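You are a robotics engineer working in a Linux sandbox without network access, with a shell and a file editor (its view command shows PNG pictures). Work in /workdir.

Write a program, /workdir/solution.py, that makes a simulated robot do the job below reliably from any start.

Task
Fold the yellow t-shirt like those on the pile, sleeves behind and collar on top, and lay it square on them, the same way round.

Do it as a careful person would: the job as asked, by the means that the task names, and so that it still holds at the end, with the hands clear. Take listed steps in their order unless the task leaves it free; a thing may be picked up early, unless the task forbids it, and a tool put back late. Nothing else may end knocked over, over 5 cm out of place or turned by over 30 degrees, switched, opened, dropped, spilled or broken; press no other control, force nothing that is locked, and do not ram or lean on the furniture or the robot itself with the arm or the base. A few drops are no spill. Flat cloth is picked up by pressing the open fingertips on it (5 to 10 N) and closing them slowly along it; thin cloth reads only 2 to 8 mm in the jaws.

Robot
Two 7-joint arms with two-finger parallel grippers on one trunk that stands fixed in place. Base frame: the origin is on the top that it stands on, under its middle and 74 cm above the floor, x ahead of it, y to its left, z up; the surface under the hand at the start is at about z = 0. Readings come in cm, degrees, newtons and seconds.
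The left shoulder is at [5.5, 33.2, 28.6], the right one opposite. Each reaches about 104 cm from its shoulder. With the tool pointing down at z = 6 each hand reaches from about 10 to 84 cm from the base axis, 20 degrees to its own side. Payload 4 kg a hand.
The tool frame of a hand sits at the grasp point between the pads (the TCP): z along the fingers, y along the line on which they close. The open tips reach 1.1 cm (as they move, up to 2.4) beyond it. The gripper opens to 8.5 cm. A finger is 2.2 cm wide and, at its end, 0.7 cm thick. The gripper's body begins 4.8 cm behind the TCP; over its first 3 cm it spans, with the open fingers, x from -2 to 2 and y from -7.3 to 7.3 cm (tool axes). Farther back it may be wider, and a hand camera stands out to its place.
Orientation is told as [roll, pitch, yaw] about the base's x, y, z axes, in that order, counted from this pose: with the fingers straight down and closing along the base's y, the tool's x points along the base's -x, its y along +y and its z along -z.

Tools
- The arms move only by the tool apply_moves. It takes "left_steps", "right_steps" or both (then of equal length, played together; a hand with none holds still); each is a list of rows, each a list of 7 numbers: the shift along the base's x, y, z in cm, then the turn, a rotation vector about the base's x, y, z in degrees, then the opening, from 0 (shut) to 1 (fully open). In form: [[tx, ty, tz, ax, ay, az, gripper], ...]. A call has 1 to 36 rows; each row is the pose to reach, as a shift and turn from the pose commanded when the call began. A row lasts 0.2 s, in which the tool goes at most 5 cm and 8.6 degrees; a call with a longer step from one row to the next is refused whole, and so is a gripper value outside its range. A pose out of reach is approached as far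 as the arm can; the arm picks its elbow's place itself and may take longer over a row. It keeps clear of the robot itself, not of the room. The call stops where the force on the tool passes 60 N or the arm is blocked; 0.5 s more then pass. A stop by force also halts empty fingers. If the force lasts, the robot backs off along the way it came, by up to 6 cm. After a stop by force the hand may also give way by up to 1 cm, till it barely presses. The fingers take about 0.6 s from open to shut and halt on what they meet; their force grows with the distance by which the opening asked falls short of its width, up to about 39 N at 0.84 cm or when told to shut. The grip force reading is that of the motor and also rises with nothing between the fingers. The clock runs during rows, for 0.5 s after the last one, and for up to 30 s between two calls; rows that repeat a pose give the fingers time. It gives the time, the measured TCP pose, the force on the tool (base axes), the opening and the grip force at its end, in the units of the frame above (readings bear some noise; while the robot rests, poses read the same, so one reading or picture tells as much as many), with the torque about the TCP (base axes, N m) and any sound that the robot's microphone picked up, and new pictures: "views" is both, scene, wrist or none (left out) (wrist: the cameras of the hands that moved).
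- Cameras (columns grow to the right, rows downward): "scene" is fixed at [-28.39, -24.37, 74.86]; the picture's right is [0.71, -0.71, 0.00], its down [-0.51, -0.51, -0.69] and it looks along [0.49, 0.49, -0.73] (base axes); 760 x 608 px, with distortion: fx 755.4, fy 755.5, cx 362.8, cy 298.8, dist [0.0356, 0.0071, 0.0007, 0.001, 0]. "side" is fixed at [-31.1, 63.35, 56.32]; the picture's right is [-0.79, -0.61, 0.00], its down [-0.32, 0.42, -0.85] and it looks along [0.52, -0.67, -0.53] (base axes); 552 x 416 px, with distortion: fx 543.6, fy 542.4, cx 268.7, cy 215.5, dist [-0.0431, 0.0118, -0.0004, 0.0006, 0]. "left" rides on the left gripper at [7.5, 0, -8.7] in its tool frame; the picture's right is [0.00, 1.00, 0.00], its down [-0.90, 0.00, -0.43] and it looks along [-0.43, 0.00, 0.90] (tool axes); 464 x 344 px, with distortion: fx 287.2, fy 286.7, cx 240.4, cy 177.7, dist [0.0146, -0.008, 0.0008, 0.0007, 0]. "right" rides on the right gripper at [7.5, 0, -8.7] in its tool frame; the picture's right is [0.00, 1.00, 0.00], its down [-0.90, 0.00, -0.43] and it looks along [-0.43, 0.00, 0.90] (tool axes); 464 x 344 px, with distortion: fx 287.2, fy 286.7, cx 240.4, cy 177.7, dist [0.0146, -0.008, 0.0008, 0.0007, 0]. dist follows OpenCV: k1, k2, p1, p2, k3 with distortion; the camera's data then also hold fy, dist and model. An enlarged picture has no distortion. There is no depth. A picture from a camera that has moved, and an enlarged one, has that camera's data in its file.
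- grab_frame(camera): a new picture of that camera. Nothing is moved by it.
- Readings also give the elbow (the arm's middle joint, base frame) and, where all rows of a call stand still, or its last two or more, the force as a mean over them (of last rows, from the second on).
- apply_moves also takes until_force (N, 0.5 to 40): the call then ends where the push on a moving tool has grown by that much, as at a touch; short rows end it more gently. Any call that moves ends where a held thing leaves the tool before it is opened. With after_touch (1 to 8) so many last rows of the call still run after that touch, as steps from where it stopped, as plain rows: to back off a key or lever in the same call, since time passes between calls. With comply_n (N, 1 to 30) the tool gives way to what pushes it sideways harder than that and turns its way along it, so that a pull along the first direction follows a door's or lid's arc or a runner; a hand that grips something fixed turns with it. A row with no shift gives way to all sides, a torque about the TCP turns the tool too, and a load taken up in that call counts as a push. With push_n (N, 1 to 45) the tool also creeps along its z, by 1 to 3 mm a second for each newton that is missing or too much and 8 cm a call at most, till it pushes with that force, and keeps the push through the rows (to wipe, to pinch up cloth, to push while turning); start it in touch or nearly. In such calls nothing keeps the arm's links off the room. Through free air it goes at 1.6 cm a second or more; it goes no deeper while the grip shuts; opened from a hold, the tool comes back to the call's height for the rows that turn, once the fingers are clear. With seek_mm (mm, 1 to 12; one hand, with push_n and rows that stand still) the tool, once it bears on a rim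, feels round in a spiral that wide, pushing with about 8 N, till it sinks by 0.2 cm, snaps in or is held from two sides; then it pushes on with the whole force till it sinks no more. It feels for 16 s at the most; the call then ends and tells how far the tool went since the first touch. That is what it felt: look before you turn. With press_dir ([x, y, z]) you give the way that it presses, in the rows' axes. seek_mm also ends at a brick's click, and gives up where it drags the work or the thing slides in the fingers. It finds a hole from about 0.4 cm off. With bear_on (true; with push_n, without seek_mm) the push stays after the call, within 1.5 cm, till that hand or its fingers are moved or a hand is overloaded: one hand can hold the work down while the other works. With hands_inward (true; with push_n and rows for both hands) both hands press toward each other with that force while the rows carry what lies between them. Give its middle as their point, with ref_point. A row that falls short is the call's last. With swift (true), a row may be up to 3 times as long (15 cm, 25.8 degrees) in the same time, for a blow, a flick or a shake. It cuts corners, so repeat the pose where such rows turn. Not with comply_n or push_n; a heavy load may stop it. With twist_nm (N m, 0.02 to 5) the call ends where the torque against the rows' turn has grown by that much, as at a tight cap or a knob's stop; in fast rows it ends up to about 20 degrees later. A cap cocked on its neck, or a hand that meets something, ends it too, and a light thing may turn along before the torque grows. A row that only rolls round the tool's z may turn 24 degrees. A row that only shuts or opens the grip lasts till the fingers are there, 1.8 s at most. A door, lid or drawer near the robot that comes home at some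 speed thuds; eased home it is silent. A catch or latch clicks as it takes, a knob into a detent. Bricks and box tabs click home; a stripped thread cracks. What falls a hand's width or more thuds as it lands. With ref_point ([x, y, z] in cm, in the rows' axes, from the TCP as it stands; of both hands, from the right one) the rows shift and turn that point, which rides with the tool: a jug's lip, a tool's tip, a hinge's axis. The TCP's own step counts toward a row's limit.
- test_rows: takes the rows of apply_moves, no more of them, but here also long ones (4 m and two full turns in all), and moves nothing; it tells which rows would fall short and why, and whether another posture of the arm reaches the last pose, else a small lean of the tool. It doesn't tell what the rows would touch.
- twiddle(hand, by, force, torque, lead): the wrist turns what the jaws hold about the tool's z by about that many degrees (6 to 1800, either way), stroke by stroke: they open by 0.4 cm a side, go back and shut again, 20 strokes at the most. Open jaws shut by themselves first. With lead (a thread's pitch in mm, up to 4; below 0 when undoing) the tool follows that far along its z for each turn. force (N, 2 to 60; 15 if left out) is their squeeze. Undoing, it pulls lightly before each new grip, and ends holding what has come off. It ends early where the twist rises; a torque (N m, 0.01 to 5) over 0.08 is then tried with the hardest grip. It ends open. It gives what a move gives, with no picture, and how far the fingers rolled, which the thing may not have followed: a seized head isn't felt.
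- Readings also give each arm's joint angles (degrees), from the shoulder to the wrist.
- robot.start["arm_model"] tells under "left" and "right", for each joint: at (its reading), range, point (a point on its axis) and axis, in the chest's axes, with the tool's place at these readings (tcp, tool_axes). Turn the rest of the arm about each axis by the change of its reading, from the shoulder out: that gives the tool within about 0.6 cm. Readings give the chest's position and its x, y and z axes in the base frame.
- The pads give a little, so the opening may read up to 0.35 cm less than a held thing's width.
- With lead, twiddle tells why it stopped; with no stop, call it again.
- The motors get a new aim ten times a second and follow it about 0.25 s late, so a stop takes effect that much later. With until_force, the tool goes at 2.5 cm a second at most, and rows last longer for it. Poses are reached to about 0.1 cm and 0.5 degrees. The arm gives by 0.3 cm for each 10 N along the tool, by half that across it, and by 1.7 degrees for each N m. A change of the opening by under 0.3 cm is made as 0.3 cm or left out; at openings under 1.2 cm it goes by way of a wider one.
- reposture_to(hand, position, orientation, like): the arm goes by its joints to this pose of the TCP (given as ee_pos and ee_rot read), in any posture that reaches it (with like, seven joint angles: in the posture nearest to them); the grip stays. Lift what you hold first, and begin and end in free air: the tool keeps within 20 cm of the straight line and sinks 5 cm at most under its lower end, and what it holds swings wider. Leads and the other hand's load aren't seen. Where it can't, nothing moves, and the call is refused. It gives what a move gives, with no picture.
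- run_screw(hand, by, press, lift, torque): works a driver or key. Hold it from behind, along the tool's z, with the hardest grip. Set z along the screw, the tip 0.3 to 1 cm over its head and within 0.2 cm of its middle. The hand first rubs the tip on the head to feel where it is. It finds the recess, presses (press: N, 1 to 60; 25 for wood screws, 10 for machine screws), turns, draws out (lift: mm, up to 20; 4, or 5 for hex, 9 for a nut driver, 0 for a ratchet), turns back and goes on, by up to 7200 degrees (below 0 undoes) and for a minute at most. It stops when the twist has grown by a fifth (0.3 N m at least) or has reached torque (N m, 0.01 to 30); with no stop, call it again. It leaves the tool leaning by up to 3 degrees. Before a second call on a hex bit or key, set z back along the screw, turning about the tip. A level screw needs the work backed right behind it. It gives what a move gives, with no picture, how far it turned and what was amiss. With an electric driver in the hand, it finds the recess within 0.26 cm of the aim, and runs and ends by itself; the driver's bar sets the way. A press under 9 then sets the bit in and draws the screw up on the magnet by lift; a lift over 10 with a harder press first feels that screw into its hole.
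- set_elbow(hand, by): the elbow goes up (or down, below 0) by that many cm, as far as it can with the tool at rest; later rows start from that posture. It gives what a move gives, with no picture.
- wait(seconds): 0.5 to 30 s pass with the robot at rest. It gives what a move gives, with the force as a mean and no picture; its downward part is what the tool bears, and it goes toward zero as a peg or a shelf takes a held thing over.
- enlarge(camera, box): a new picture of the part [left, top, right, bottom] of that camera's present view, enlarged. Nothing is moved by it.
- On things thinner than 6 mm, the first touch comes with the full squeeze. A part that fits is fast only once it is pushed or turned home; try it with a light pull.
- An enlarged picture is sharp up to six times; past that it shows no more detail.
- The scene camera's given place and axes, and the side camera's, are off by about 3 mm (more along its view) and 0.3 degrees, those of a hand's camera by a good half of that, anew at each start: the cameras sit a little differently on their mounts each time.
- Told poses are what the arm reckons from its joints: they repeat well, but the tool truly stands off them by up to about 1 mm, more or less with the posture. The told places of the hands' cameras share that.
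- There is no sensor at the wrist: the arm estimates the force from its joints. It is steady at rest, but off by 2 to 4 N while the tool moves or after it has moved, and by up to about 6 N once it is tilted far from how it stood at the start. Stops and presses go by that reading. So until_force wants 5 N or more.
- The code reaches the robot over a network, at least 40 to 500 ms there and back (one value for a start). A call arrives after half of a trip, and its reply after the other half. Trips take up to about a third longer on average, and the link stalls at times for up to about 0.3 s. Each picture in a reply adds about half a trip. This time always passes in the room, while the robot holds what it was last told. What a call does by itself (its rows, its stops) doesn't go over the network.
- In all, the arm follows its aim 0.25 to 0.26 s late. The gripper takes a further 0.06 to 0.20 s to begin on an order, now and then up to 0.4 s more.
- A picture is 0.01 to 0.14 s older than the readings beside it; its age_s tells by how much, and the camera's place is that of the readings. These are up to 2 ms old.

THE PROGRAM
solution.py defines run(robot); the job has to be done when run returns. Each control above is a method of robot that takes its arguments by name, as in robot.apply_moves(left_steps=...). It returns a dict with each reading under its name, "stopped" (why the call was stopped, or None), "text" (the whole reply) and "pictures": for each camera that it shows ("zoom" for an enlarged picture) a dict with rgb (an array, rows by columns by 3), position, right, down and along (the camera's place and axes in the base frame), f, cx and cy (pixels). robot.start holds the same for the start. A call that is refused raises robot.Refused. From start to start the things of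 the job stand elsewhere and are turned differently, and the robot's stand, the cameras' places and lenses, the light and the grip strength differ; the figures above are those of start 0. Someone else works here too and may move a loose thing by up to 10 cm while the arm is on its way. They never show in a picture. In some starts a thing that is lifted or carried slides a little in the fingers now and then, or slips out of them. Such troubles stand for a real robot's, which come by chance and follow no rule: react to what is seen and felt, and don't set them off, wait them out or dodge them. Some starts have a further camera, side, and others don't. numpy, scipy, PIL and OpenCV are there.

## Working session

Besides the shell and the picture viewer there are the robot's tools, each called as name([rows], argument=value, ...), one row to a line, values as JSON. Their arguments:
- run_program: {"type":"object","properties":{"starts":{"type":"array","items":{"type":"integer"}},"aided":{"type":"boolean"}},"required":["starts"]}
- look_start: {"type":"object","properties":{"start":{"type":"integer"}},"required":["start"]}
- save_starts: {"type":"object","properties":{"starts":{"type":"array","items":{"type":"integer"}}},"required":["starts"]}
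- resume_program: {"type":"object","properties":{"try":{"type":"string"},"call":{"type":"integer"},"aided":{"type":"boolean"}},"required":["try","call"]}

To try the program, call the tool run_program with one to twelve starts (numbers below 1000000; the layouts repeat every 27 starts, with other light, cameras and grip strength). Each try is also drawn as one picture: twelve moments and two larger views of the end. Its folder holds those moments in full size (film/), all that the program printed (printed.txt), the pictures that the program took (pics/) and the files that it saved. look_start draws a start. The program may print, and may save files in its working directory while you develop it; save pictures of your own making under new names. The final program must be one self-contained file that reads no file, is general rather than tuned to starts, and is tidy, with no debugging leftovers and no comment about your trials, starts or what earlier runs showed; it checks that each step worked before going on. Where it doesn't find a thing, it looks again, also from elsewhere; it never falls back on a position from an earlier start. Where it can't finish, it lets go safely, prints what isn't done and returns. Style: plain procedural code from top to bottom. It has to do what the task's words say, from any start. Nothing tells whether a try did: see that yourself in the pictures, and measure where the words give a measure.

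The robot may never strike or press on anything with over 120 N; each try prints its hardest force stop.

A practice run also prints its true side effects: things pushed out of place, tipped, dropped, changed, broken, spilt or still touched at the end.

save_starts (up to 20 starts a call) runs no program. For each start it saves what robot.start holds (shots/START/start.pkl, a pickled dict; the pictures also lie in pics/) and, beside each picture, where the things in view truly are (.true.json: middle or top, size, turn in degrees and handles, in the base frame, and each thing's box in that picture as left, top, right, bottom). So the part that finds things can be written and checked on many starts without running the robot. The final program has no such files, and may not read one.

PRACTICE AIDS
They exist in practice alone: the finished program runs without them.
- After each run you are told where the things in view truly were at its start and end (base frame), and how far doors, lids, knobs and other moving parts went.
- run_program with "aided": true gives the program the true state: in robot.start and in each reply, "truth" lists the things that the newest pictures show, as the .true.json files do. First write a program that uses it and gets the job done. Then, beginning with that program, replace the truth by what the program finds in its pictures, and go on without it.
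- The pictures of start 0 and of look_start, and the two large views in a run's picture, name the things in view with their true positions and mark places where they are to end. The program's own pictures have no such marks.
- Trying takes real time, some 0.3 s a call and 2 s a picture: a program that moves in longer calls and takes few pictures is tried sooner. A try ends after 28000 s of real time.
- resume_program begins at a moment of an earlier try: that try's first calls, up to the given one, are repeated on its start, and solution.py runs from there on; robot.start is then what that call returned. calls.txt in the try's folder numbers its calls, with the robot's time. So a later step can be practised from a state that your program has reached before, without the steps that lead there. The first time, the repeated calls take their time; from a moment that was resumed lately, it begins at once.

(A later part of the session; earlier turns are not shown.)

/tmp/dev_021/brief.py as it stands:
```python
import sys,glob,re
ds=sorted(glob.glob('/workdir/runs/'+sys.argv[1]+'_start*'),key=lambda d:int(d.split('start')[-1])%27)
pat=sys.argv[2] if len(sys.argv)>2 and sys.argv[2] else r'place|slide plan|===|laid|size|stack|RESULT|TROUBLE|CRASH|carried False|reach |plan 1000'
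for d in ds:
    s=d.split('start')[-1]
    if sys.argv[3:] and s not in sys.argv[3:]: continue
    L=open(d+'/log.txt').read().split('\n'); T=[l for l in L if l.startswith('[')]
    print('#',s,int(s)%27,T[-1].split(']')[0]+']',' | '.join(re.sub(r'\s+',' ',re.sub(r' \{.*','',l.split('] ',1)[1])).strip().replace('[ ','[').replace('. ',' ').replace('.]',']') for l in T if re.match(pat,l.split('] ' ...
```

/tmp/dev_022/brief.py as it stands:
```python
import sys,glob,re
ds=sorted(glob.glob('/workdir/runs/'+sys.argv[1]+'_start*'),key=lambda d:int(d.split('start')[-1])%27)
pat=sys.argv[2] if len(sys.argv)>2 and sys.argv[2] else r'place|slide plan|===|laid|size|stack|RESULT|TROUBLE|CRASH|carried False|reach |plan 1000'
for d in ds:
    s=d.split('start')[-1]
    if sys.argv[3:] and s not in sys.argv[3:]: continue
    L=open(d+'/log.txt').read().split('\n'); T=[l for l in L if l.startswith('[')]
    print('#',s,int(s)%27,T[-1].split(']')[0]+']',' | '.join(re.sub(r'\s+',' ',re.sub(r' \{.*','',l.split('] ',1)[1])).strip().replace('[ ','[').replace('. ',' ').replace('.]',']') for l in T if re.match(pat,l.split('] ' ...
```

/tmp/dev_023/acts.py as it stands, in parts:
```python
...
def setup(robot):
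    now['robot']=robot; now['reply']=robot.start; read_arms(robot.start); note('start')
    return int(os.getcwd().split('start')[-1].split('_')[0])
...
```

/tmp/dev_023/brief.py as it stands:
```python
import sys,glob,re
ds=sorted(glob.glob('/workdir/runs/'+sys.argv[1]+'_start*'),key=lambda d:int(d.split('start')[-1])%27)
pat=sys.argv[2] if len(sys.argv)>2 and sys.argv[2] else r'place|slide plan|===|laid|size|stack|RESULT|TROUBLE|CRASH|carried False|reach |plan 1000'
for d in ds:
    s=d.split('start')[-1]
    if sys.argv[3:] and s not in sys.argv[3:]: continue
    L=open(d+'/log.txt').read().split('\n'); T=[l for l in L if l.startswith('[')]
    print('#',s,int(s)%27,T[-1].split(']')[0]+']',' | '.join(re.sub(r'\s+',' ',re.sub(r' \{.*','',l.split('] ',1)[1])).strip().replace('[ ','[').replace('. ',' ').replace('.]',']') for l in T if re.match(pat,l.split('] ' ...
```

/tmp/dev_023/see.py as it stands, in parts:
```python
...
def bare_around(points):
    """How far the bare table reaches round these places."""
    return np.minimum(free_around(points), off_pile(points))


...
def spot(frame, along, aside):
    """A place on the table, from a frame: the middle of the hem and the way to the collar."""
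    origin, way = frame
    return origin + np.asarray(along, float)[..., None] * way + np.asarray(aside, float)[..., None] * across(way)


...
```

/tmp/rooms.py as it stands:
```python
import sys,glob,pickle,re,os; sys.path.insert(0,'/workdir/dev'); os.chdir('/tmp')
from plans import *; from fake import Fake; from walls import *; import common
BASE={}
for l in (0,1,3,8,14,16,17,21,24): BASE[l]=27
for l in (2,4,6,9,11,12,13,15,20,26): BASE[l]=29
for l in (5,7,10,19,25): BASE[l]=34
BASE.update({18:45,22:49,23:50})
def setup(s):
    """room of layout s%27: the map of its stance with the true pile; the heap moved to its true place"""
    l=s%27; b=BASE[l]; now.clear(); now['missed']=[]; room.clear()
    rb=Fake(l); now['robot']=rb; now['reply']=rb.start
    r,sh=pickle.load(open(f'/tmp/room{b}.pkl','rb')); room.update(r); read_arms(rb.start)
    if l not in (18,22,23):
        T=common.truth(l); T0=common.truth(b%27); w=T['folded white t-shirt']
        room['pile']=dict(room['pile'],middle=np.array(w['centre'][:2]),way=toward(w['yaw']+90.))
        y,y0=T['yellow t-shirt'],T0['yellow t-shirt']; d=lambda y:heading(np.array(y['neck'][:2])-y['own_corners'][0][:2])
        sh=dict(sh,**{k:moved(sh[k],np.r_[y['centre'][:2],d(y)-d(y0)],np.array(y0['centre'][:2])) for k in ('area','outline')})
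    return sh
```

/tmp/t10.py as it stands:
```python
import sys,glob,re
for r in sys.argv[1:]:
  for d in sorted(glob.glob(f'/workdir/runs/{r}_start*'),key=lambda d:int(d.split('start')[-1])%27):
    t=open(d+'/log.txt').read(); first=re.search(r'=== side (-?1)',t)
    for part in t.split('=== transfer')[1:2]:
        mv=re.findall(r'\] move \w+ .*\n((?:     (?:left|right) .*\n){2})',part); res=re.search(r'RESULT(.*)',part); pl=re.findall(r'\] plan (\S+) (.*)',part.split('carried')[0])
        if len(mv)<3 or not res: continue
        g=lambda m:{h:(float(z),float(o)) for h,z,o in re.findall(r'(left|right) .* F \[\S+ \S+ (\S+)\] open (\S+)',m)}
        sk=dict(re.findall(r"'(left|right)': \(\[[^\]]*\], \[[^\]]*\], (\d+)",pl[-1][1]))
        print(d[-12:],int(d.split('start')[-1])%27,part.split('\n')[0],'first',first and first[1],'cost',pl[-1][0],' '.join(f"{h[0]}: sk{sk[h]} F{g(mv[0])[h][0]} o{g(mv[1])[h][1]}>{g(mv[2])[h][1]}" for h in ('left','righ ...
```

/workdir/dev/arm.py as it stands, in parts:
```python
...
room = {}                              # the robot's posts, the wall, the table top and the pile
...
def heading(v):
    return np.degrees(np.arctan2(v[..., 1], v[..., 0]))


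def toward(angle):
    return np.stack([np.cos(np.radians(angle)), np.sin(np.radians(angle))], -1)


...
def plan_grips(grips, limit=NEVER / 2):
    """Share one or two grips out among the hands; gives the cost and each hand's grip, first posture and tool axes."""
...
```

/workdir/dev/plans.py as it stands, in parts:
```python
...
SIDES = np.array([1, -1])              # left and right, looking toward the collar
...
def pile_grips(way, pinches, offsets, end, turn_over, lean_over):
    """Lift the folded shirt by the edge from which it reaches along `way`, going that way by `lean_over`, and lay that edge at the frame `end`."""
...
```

```bash
cd /workdir; export OMP_NUM_THREADS=1 OPENBLAS_NUM_THREADS=1; r=$(ls runs | tail -1 | cut -c1-3); python dev/brief.py $r 'laid|=== pull|flat size|=== half|stack|reach |=== transfer|RESULT|TROUBLE|CRASH|carried False' | cut -c1-700; python /tmp/t10.py $r; python dev/states.py $r '-1' 34 300 6
```

```text
# 648 0 [1937s t=687.7] reach 53.4 | reach 5.3 | laid 27.7 39.5 print 0 [-0 1.6] | spread size [38.3 37.9] [-1.2 0.1] True ahead -3.5 | === pull 3.5 | spread size [37.9 37.1] [-1.1 0 ] True ahead 0.6 | flat size [37.9 37.1] [-1.1 0 ] False | reach 10.8 | === half [37.8 17.8] [16 16.2 16.6 16.8 17 17.3 17.5 17.3 17.4 17.7 18.1] | stack [18.8 17.8] | reach 1000.0 | reach 13.3 | === transfer [19.6 18 ] | RESULT [0.1 -0.1 0.4 0.6] 2 [20.4 19.6]
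# 649 1 [1770s t=584.1] reach 49.6 | reach 7.6 | laid 27.8 42.1 print 0 [0.6 0.3] | spread size [35.5 40.4] [0.8 1.9] True ahead -0.5 | === pull 2.6 | spread size [36.9 40.2] [0.3 1.1] True ahead 2.8 | flat size [36.9 40.2] [0.3 1.1] False | reach 8.9 | === half [36.7 16.9] [15.3 15.9 16.2 16.5 16.7 16.8 16.8 16.7 16.9 16.9 16.7] | stack [18 16.9] | reach 1000.0 | reach 19.2 | === transfer [18.1 17.2] | RESULT [1 -1.4 0.1 0.8] -3 [19.5 19.4]
# 651 3 [1385s t=594.2] reach 64.6 | reach 12.0 | laid 27.1 43.4 print 0 [0.4 -1.6] | spread size [37.3 43.1] [-0.4 1.1] True ahead 0.4 | flat size [37.3 43.1] [-0.4 1.1] False | reach 5.9 | === half [37.9 17.1] [15.9 16.4 16.5 16.6 16.7 16.8 16.8 16.7 16.8 17.1 17.2] | stack [19.5 17 ] | reach 1000.0 | === transfer [19.5 17 ] | TROUBLE the hands can't reach
# 657 9 [1591s t=551.8] reach 1000.0 | reach 9.4 | laid 27.8 43.9 print 0 [-1.1 -1.4] | spread size [37.1 43.1] [0 1.2] True ahead -0.4 | flat size [37.1 43.1] [0 1.2] False | reach 8.3 | === half [37 17.2] [16.4 16.5 17.1 17.3 17.4 17.2 16.8 16.5 16.3 16.2 15.7] | stack [19.7 17.9] | reach 1000.0 | reach 3.7 | === transfer [19.6 18.1] | RESULT [0.1 -0.8 -0.9 0.6] -4 [19.2 18 ]
# 660 12 [1647s t=600.9] reach 1000.0 | reach 5.9 | laid 26.3 43.1 print 0 [1.4 1.5] | spread size [35.9 38.8] [0.8 1.9] True ahead 0.4 | flat size [35.9 38.8] [0.8 1.9] False | reach 1000.0 | reach 27.0 | === half [35.8 19.2] [16 16.5 17.2 17.6 17.8 17.8 17.8 17.9 18.3 19.3 19.4] | stack [18.3 19.2] | reach 1000.0 | reach 5.0 | === transfer [18.2 18.9] | RESULT [-0.1 -0.6 1 -0.3] 3 [19.2 18.9]
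# 662 14 [1497s t=472.4] reach 1000.0 | reach 6.6 | laid 26.9 43.3 print 0 [-1.2 -0.9] | spread size [37 43.3] [0 1.5] True ahead -1.8 | flat size [37 43.3] [0 1.5] False | reach 10.6 | === half [37.7 16.7] [15.5 15.9 16.1 16.3 16.3 16.6 16.6 16.6 16.7 16.8 16.5] | stack [18.4 16.8] | reach 1000.0 | reach 14.5 | === transfer [18.9 16.7] | RESULT [0.6 -1.2 -1.1 0.9] -3 [19.3 18.4]
# 663 15 [1851s t=584.0] reach 60.8 | reach 8.2 | laid 27.8 43.5 print 0 [-1 -0.1] | spread size [36 43.4] [1.1 2.1] True ahead -2.7 | === pull 2.8 | spread size [36.9 43.6] [0.4 1.1] True ahead 0.5 | flat size [36.9 43.6] [0.4 1.1] False | reach 6.4 | === half [37.7 17.8] [15.8 16.3 16.9 17.4 17.7 17.9 17.9 17.7 17.5 17.5 17.2] | stack [19.1 18.3] | reach 56.6 | reach 3.1 | === transfer [19.2 18.1] | RESULT [0.4 -0.3 2.1 0.1] 2 [20.2 21 ]
# 665 17 [1809s t=619.3] reach 51.7 | reach 10.7 | laid 28.1 40.1 print 0 [1.7 -0.2] | spread size [36 42.1] [0.3 3 ] False ahead -3.7 | === pull 9.7 | spread size [37.5 42.9] [-0.7 1 ] True ahead 5.6 | === pull -6 | spread size [37.6 42.8] [-0.7 0.4] True ahead -1.9 | flat size [37.6 42.8] [-0.7 0.4] False | reach 7.3 | === half [37.6 17.1] [15.8 16.1 16.6 16.9 16.9 16.8 16.8 16.7 17 17.1 16.9] | stack [19.2 17.7] | reach 1000.0 | reach 10.5 | === transfer [19.9 17.4] | RESULT [0.7 -0.5 1.7 0.2] 4 [20.3 20 ]
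# 668 20 [1799s t=520.8] reach 1000.0 | reach 7.4 | laid 26.9 44.6 print 0 [-0.7 -1 ] | spread size [36.8 39.5] [-0.1 1.6] True ahead 1.0 | flat size [36.8 39.5] [-0.1 1.6] False | reach 6.9 | === half [37.7 18.3] [15.7 16.6 17.5 18 18.2 18.1 18 17.6 17.6 17.9 17.8] | stack [20.2 18.5] | reach 13.3 | === transfer [20.2 18.5] | RESULT [-0.3 0.9 1.4 0.1] 3 [21 19.8]
# 669 21 [1770s t=493.4] reach 1000.0 | reach 7.7 | laid 27.4 39.4 print 0 [2.6 0.2] | spread size [37.2 42.6] [-0.5 1.5] True ahead 0.3 | flat size [37.2 42.6] [-0.5 1.5] False | reach 9.1 | === half [37.5 17.5] [16.4 16.8 17.2 17.5 17.6 17.5 17.5 17.1 17 17.2 17.1] | stack [19.2 17.3] | reach 1000.0 | reach 21.7 | === transfer [19.8 17.3] | RESULT [0.6 -0.6 0.8 1.3] -2 [20.1 20.8]
# 670 22 [947s t=289.2] reach 1000.0 | reach 33.5 | reach 33.3 | laid 27.8 40.9 print 0 [0.7 1.4] | TROUBLE the hands can't reach
# 672 24 [2093s t=758.8] reach 40.8 | reach 7.4 | laid 27.2 42.7 print 0 [-0.3 -0.9] | spread size [34.3 39.7] [2 3.6] True ahead -1.0 | === pull 7.0 | spread size [36.6 39.1] [0.4 2.3] True ahead 5.8 | === pull -6 | spread size [37 39.8] [0 0.8] True ahead -2.1 | flat size [37 39.8] [0 0.8] False | reach 8.7 | === half [37.5 16.4] [15 15.6 15.8 16.1 16.2 16.5 16.5 16.4 16.4 16.5 16.5] | stack [19.5 16.9] | reach 1000.0 | reach 17.1 | === transfer [19.5 16.6] | RESULT [0.6 -0.9 -0.4 0.3] 0 [20 18.5]
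027_start648 0  [19.6 18. ]  first -1 cost 13.1 l: sk0 F12.1 o0.56>0.48 r: sk0 F7.7 o0.64>0.6 |  [ 0.1 -0.1 0.4 0.6] 2 [20.4 19.6] 
027_start649 1  [18.1 17.2]  first -1 cost 18.9 l: sk0 F11.7 o0.72>0.56 r: sk0 F11.2 o0.6>0.56 |  [ 1. -1.4 0.1 0.8] -3 [19.5 19.4] 
027_start657 9  [19.6 18.1]  first -1 cost 3.7 l: sk0 F10.8 o0.68>0.65 r: sk0 F4.6 o0.65>0.65 |  [ 0.1 -0.8 -0.9 0.6] -4 [19.2 18. ] 
027_start660 12  [18.2 18.9]  first 1 cost 4.9 l: sk0 F13.5 o0.65>0.61 r: sk0 F7.2 o0.61>0.54 |  [-0.1 -0.6 1. -0.3] 3 [19.2 18.9] 
027_start662 14  [18.9 16.7]  first -1 cost 10.8 l: sk0 F10.6 o0.47>0.4 r: sk0 F3.7 o0.55>0.51 |  [ 0.6 -1.2 -1.1 0.9] -3 [19.3 18.4] 
027_start663 15  [19.2 18.1]  first -1 cost 3.2 l: sk0 F10.4 o0.6>0.56 r: sk0 F5.8 o0.76>0.68 |  [ 0.4 -0.3 2.1 0.1] 2 [20.2 21. ] 
027_start665 17  [19.9 17.4]  first -1 cost 10.4 l: sk0 F9.5 o0.48>0.44 r: sk0 F3.6 o0.6>0.56 |  [ 0.7 -0.5 1.7 0.2] 4 [20.3 20. ] 
027_start668 20  [20.2 18.5]  first -1 cost 13.3 l: sk0 F9.2 o0.64>0.48 r: sk0 F6.4 o0.68>0.56 |  [-0.3 0.9 1.4 0.1] 3 [21. 19.8] 
027_start669 21  [19.8 17.3]  first -1 cost 22.6 l: sk0 F10.5 o0.6>0.39 r: sk0 F5.7 o0.6>0.6 |  [ 0.6 -0.6 0.8 1.3] -2 [20.1 20.8] 
027_start672 24  [19.5 16.6]  first -1 cost 14.0 l: sk0 F10.7 o0.59>0.49 r: sk0 F4.7 o0.49>0.43 |  [ 0.6 -0.9 -0.4 0.3] 0 [20. 18.5] 
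```

View /workdir/dev/v.png

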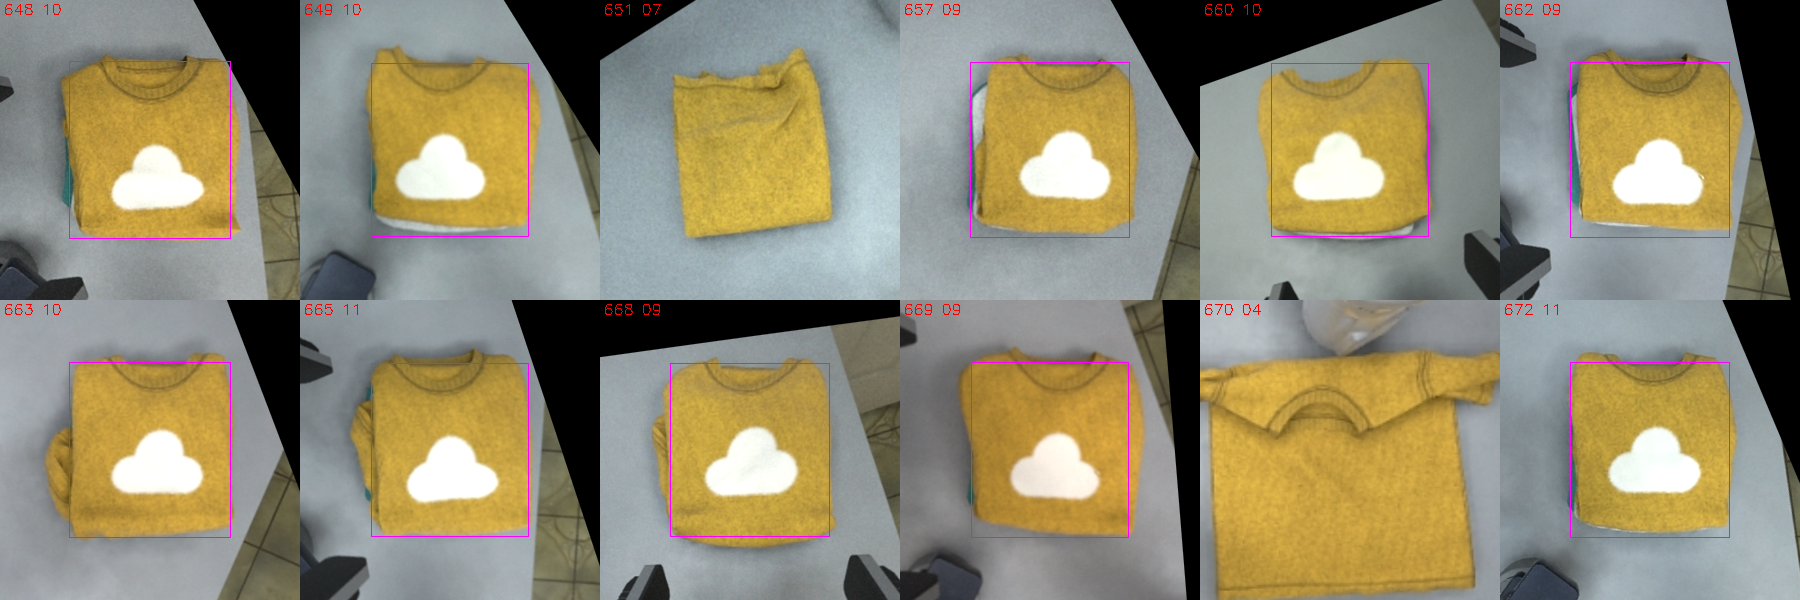

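```bash
cd /tmp; export OMP_NUM_THREADS=1 OPENBLAS_NUM_THREADS=1; cat > a5.py <<'E'
from a2 import *
import time
def grips_c(mid,ang,half=6.4,lo=15):
    way=toward(ang); p=room['pile']; asides=SIDES*half
    pinches=spot((np.array(mid,float)+8.5*way,-way),[1,1],asides)
    return pile_grips(-way,pinches,asides,(spot((p['middle'],p['way']),8.5,0),-p['way']),True,lo)
if __name__=='__main__':
 for l in map(int,sys.argv[1:]):
  setup(l); p=room['pile']; a0=heading(p['way'])+180
  for lo in (15,5):
    R=[]; t=time.time()
    for x in range(-44,50,7):
     for y in range(-40,44,6):
      for ang in np.arange(a0-45,a0+46,22.5):
        way=toward(ang); c=spot((np.array([x,y],float),way),np.array([1,1,-1,-1,0,0,1,-1])*9.7,np.array([1,-1,1,-1,1,-1,0,0])*8.7)
        if bare_around(c).min()<0.5 or np.hypot(x-p['middle'][0],y-p['middle'][1])>(60 if BASE[l]==27 else 40): continue
        R.append((round(float(plan_grips(grips_c((x,y),ang,lo=lo),50)[0]),1),x,y,round(ang)))
    R.sort(); print(l,lo,len(R),sum(r[0]<20 for r in R),sum(r[0]<50 for r in R),round(time.time()-t),R[:8],flush=True)
E
python a5.py 0 21 8 5 > o1 & python a5.py 9 18 22 23 > o2; wait; cat o1 o2
```

```text
0 15 124 0 0 4 [(1000.0, -30, 8, 217), (1000.0, -30, 14, 172), (1000.0, -30, 14, 194), (1000.0, -30, 14, 217), (1000.0, -30, 14, 240), (1000.0, -30, 14, 262), (1000.0, -30, 20, 172), (1000.0, -30, 20, 194)]
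0 5 124 0 2 3 [(36.8, 19, 20, 240), (44.9, 12, 14, 217), (1000.0, -30, 8, 217), (1000.0, -30, 14, 172), (1000.0, -30, 14, 194), (1000.0, -30, 14, 217), (1000.0, -30, 14, 240), (1000.0, -30, 14, 262)]
21 15 122 0 0 2 [(1000.0, -30, 8, 224), (1000.0, -30, 14, 157), (1000.0, -30, 14, 180), (1000.0, -30, 14, 202), (1000.0, -30, 14, 224), (1000.0, -30, 14, 247), (1000.0, -30, 20, 157), (1000.0, -30, 20, 180)]
21 5 122 0 1 2 [(37.8, 19, 20, 247), (1000.0, -30, 8, 224), (1000.0, -30, 14, 157), (1000.0, -30, 14, 180), (1000.0, -30, 14, 202), (1000.0, -30, 14, 224), (1000.0, -30, 14, 247), (1000.0, -30, 20, 157)]
8 15 110 0 10 8 [(22.2, 19, 14, 229), (23.9, 19, 8, 206), (23.9, 26, 14, 274), (27.2, 19, 14, 252), (31.1, 5, -16, 274), (37.3, -2, -16, 274), (40.9, 26, 14, 206), (43.2, 12, 14, 229)]
8 5 110 6 14 6 [(7.3, 26, 14, 274), (7.7, 19, 20, 274), (11.4, 12, 14, 229), (13.7, 19, 14, 229), (14.8, 19, 20, 252), (19.8, -2, -4, 274), (20.8, 19, 14, 252), (23.6, 19, 8, 206)]
5 15 78 36 49 18 [(7.1, 40, 2, 162), (8.0, 40, 8, 162), (8.3, 33, 2, 184), (8.8, 33, 2, 162), (8.8, 40, 8, 184), (9.2, 40, 14, 162), (9.3, 40, 8, 207), (9.4, 33, 8, 207)]
5 5 78 41 52 17 [(7.2, 47, 2, 184), (7.3, 40, 2, 162), (7.5, 47, 8, 184), (7.6, 40, 8, 207), (7.8, 47, 2, 162), (7.8, 47, 8, 162), (7.8, 47, 14, 184), (8.1, 40, 8, 162)]
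9 15 88 35 54 18 [(5.3, 26, -4, 262), (5.8, 26, 8, 239), (6.0, 33, -4, 216), (6.2, 26, 2, 216), (6.3, 26, -10, 239), (6.5, 33, 2, 239), (6.7, 19, -10, 262), (6.8, 19, -4, 262)]
9 5 88 38 55 17 [(4.5, 33, 8, 239), (4.7, 33, 2, 239), (5.0, 33, 8, 262), (5.4, 26, -4, 262), (5.6, 33, -4, 216), (5.7, 26, 8, 239), (6.0, 26, 2, 216), (6.2, 26, -10, 239)]
18 15 57 0 20 8 [(22.9, -30, 2, 1), (23.3, -30, -4, 1), (24.6, -30, 8, -22), (26.1, -30, 2, -22), (27.3, -30, -4, 23), (28.0, -30, -10, 23), (28.1, -30, -10, 1), (32.0, -37, -4, 1)]
18 5 57 0 19 6 [(23.2, -30, 2, 1), (23.4, -30, -4, 1), (23.6, -37, -4, 1), (25.1, -30, -10, 1), (25.2, -30, 8, -22), (25.5, -30, 2, -22), (27.0, -37, 2, 1), (27.9, -30, -4, 23)]
22 15 55 0 0 4 [(1000.0, -23, -10, 312), (1000.0, -23, -10, 335), (1000.0, -23, -10, 357), (1000.0, -23, -10, 380), (1000.0, -23, -10, 402), (1000.0, -23, -4, 312), (1000.0, -23, -4, 335), (1000.0, -23, -4, 357)]
22 5 55 0 0 4 [(1000.0, -23, -10, 312), (1000.0, -23, -10, 335), (1000.0, -23, -10, 357), (1000.0, -23, -10, 380), (1000.0, -23, -10, 402), (1000.0, -23, -4, 312), (1000.0, -23, -4, 335), (1000.0, -23, -4, 357)]
23 15 94 8 41 12 [(16.1, -30, -10, -1), (16.5, -30, -16, -1), (17.2, -37, -10, -1), (17.8, -30, -16, 21), (18.3, -37, -10, 21), (18.5, -37, -16, -1), (18.9, -37, -10, -24), (19.3, -37, -16, 44)]
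23 5 94 13 41 10 [(13.8, -44, -4, -1), (14.5, -37, -10, 21), (15.1, -44, 2, -1), (15.3, -30, -10, -1), (17.1, -37, -16, 21), (17.2, -37, -22, 44), (17.6, -37, -10, 44), (17.8, -44, -10, -1)]
```

```bash
cd /workdir; grep -E '\] (shirt|stack|=== transfer|RESULT|slide plan|pile )' runs/027_start663/log.txt | tail -7 | cut -c1-110; t=$(grep '=== transfer' runs/027_start663/log.txt | sed -E 's/.*t=([0-9.]+).*/\1/'); grep -A14 " $t s" runs/027_start663/calls.txt | tr '\n' ';'; ls runs/027_start663/state*; tail -12 runs/027_start651/log.txt | cut -c1-200; tail -22 runs/027_start670/log.txt | cut -c1-200
```

```text
[1519s t=510.8] stack [19.1 18.3] 
[1526s t=510.8] slide plan 8.5 5.5 [30.  3.  0.] [  28.  -11. -165.] 1.8 
[1685s t=544.1] shirt 1 [ 28.3 -10.5] 324 hidden 0 slant 0.21 
[1691s t=549.0] pile [ 43.6 -24.3] 69.0 [19.8 18.2] 4.03 ([43.4, -24.2, 3.0], 66.0) 
[1691s t=549.0] === transfer [19.2 18.1] 
[1851s t=584.0] shirt 1 [ 43.2 -24. ] 378 hidden 0 slant 0.19 
[1851s t=584.0] RESULT [ 0.4 -0.3  2.1  0.1] 2 [20.2 21. ] 
192 549.0 s apply_moves;193 553.1 s reposture_to;194 555.1 s reposture_to;195 556.8 s reposture_to;196 558.2 s reposture_to;197 558.3 s test_rows;198 558.3 s grab_frame;199 560.0 s apply_moves;200 561.7 s apply_moves;201 569.3 s apply_moves;202 571.4 s apply_moves;203 574.6 s reposture_to;204 578.3 s reposture_to;205 581.4 s reposture_to;206 582.6 s apply_moves;runs/027_start663/state01.pkl
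runs/027_start663/state02.pkl
runs/027_start663/state03.pkl
runs/027_start663/state04.pkl
runs/027_start663/state05.pkl
runs/027_start663/state06.pkl
runs/027_start663/state07.pkl
runs/027_start663/state08.pkl
runs/027_start663/state09.pkl
runs/027_start663/state10.pkl
[1375s t=586.1] hop right [154, 3, -9, 109, 0, 68, -90] 
[1377s t=587.9] hop right [148, -10, -1, 121, 0, 69, -89] 
[1379s t=590.4] hop right [115, -18, 6, 123, 28, 72, -87] 
[1379s t=590.4] look right 0.7 
[1381s t=591.9] move True 
     right [12.76, -9.35, 32.42] [0.0, 25.7, -150.1] F [-0.8, -0.8, -0.9] open 8.53 [110, -18, 3, 123, 28, 71, -86]
[1384s t=594.2] move True 
     right [12.76, -9.35, 32.42] [0.0, 25.7, -150.1] F [-0.8, -0.9, -0.9] open 3.16 [110, -18, 3, 123, 28, 71, -86]
[1384s t=594.2] pile [22.4 -3.8] 24.0 [19.8 17.4] 4.05 ([22.4, -3.6, 3.0], 25.0) 
[1384s t=594.2] === transfer [19.5 17. ] 
[1385s t=594.2] plan 1000.0 {} 
[1385s t=594.2] TROUBLE the hands can't reach 
[765s t=264.7] move True 
     left [7.08, -11.74, 12.58] [-35.3, -31.3, 68.8] F [2.2, -1.1, -1.4] open 3.21 [134, 54, 39, 86, 9, 71, 15]
     right [-12.73, -50.28, 12.57] [26.3, -5.3, 37.7] F [-0.5, -0.6, -0.2] open 3.21 [117, -61, -87, 125, -39, 63, 36]
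     own [[-28.9, -30.3, 0.2], [-15.4, -4.1, 0.5], [11.2, -10.0, 1.1], [-9.4, -45.0, 0.5]] neck [-4.2, -23.4, 0.6] open 0.7 top 3.3
[765s t=264.7] carried True 11 11 
[779s t=266.2] hop left [138, 57, 38, 77, 6, 80, 11] 
[817s t=270.9] hop left [135, 27, 0, 103, 0, 50, 90] 
[834s t=273.2] hop left [134, 3, -1, 138, 0, 38, 90] 
[850s t=275.5] hop left [120, -10, -1, 121, 0, 69, 91] 
[868s t=278.1] hop left [78, -10, -1, 121, 0, 69, 91] 
[897s t=282.1] hop left [87, 6, -4, 68, -12, 84, 28] 
[930s t=286.7] hop right [138, -17, -49, 120, -13, 72, 114] 
[930s t=286.7] look left 0.8 
[938s t=287.9] move True 
     left [-0.96, -12.98, 51.11] [0.3, 25.6, 60.2] F [1.1, 0.9, 2.2] open 8.52 [81, 6, -11, 68, -11, 83, 27]
[947s t=289.2] move True 
     left [-0.96, -12.98, 51.11] [0.3, 25.6, 60.2] F [1.0, 1.0, 2.2] open 3.15 [81, 6, -11, 68, -11, 83, 27]
[947s t=289.2] shirt 1 [ -9.5 -23.4] 819 hidden 0 slant 0.17 
[947s t=289.2] laid 27.8 40.9 print 0 [0.7 1.4] 
[947s t=289.2] === spread [10.2  1.4] 4 
[947s t=289.2] plan 1000.0 {} 
[947s t=289.2] TROUBLE the hands can't reach 
```

save_starts(starts=[663,665,668])

```text
shots/663: start.pkl, pics/000_scene.true.json, pics/000_right.true.json, pics/000_left.true.json, pics/000_side.true.json
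shots/665: start.pkl, pics/000_scene.true.json, pics/000_right.true.json, pics/000_left.true.json, pics/000_side.true.json
shots/668: start.pkl, pics/000_scene.true.json, pics/000_right.true.json, pics/000_left.true.json, pics/000_side.true.json
```

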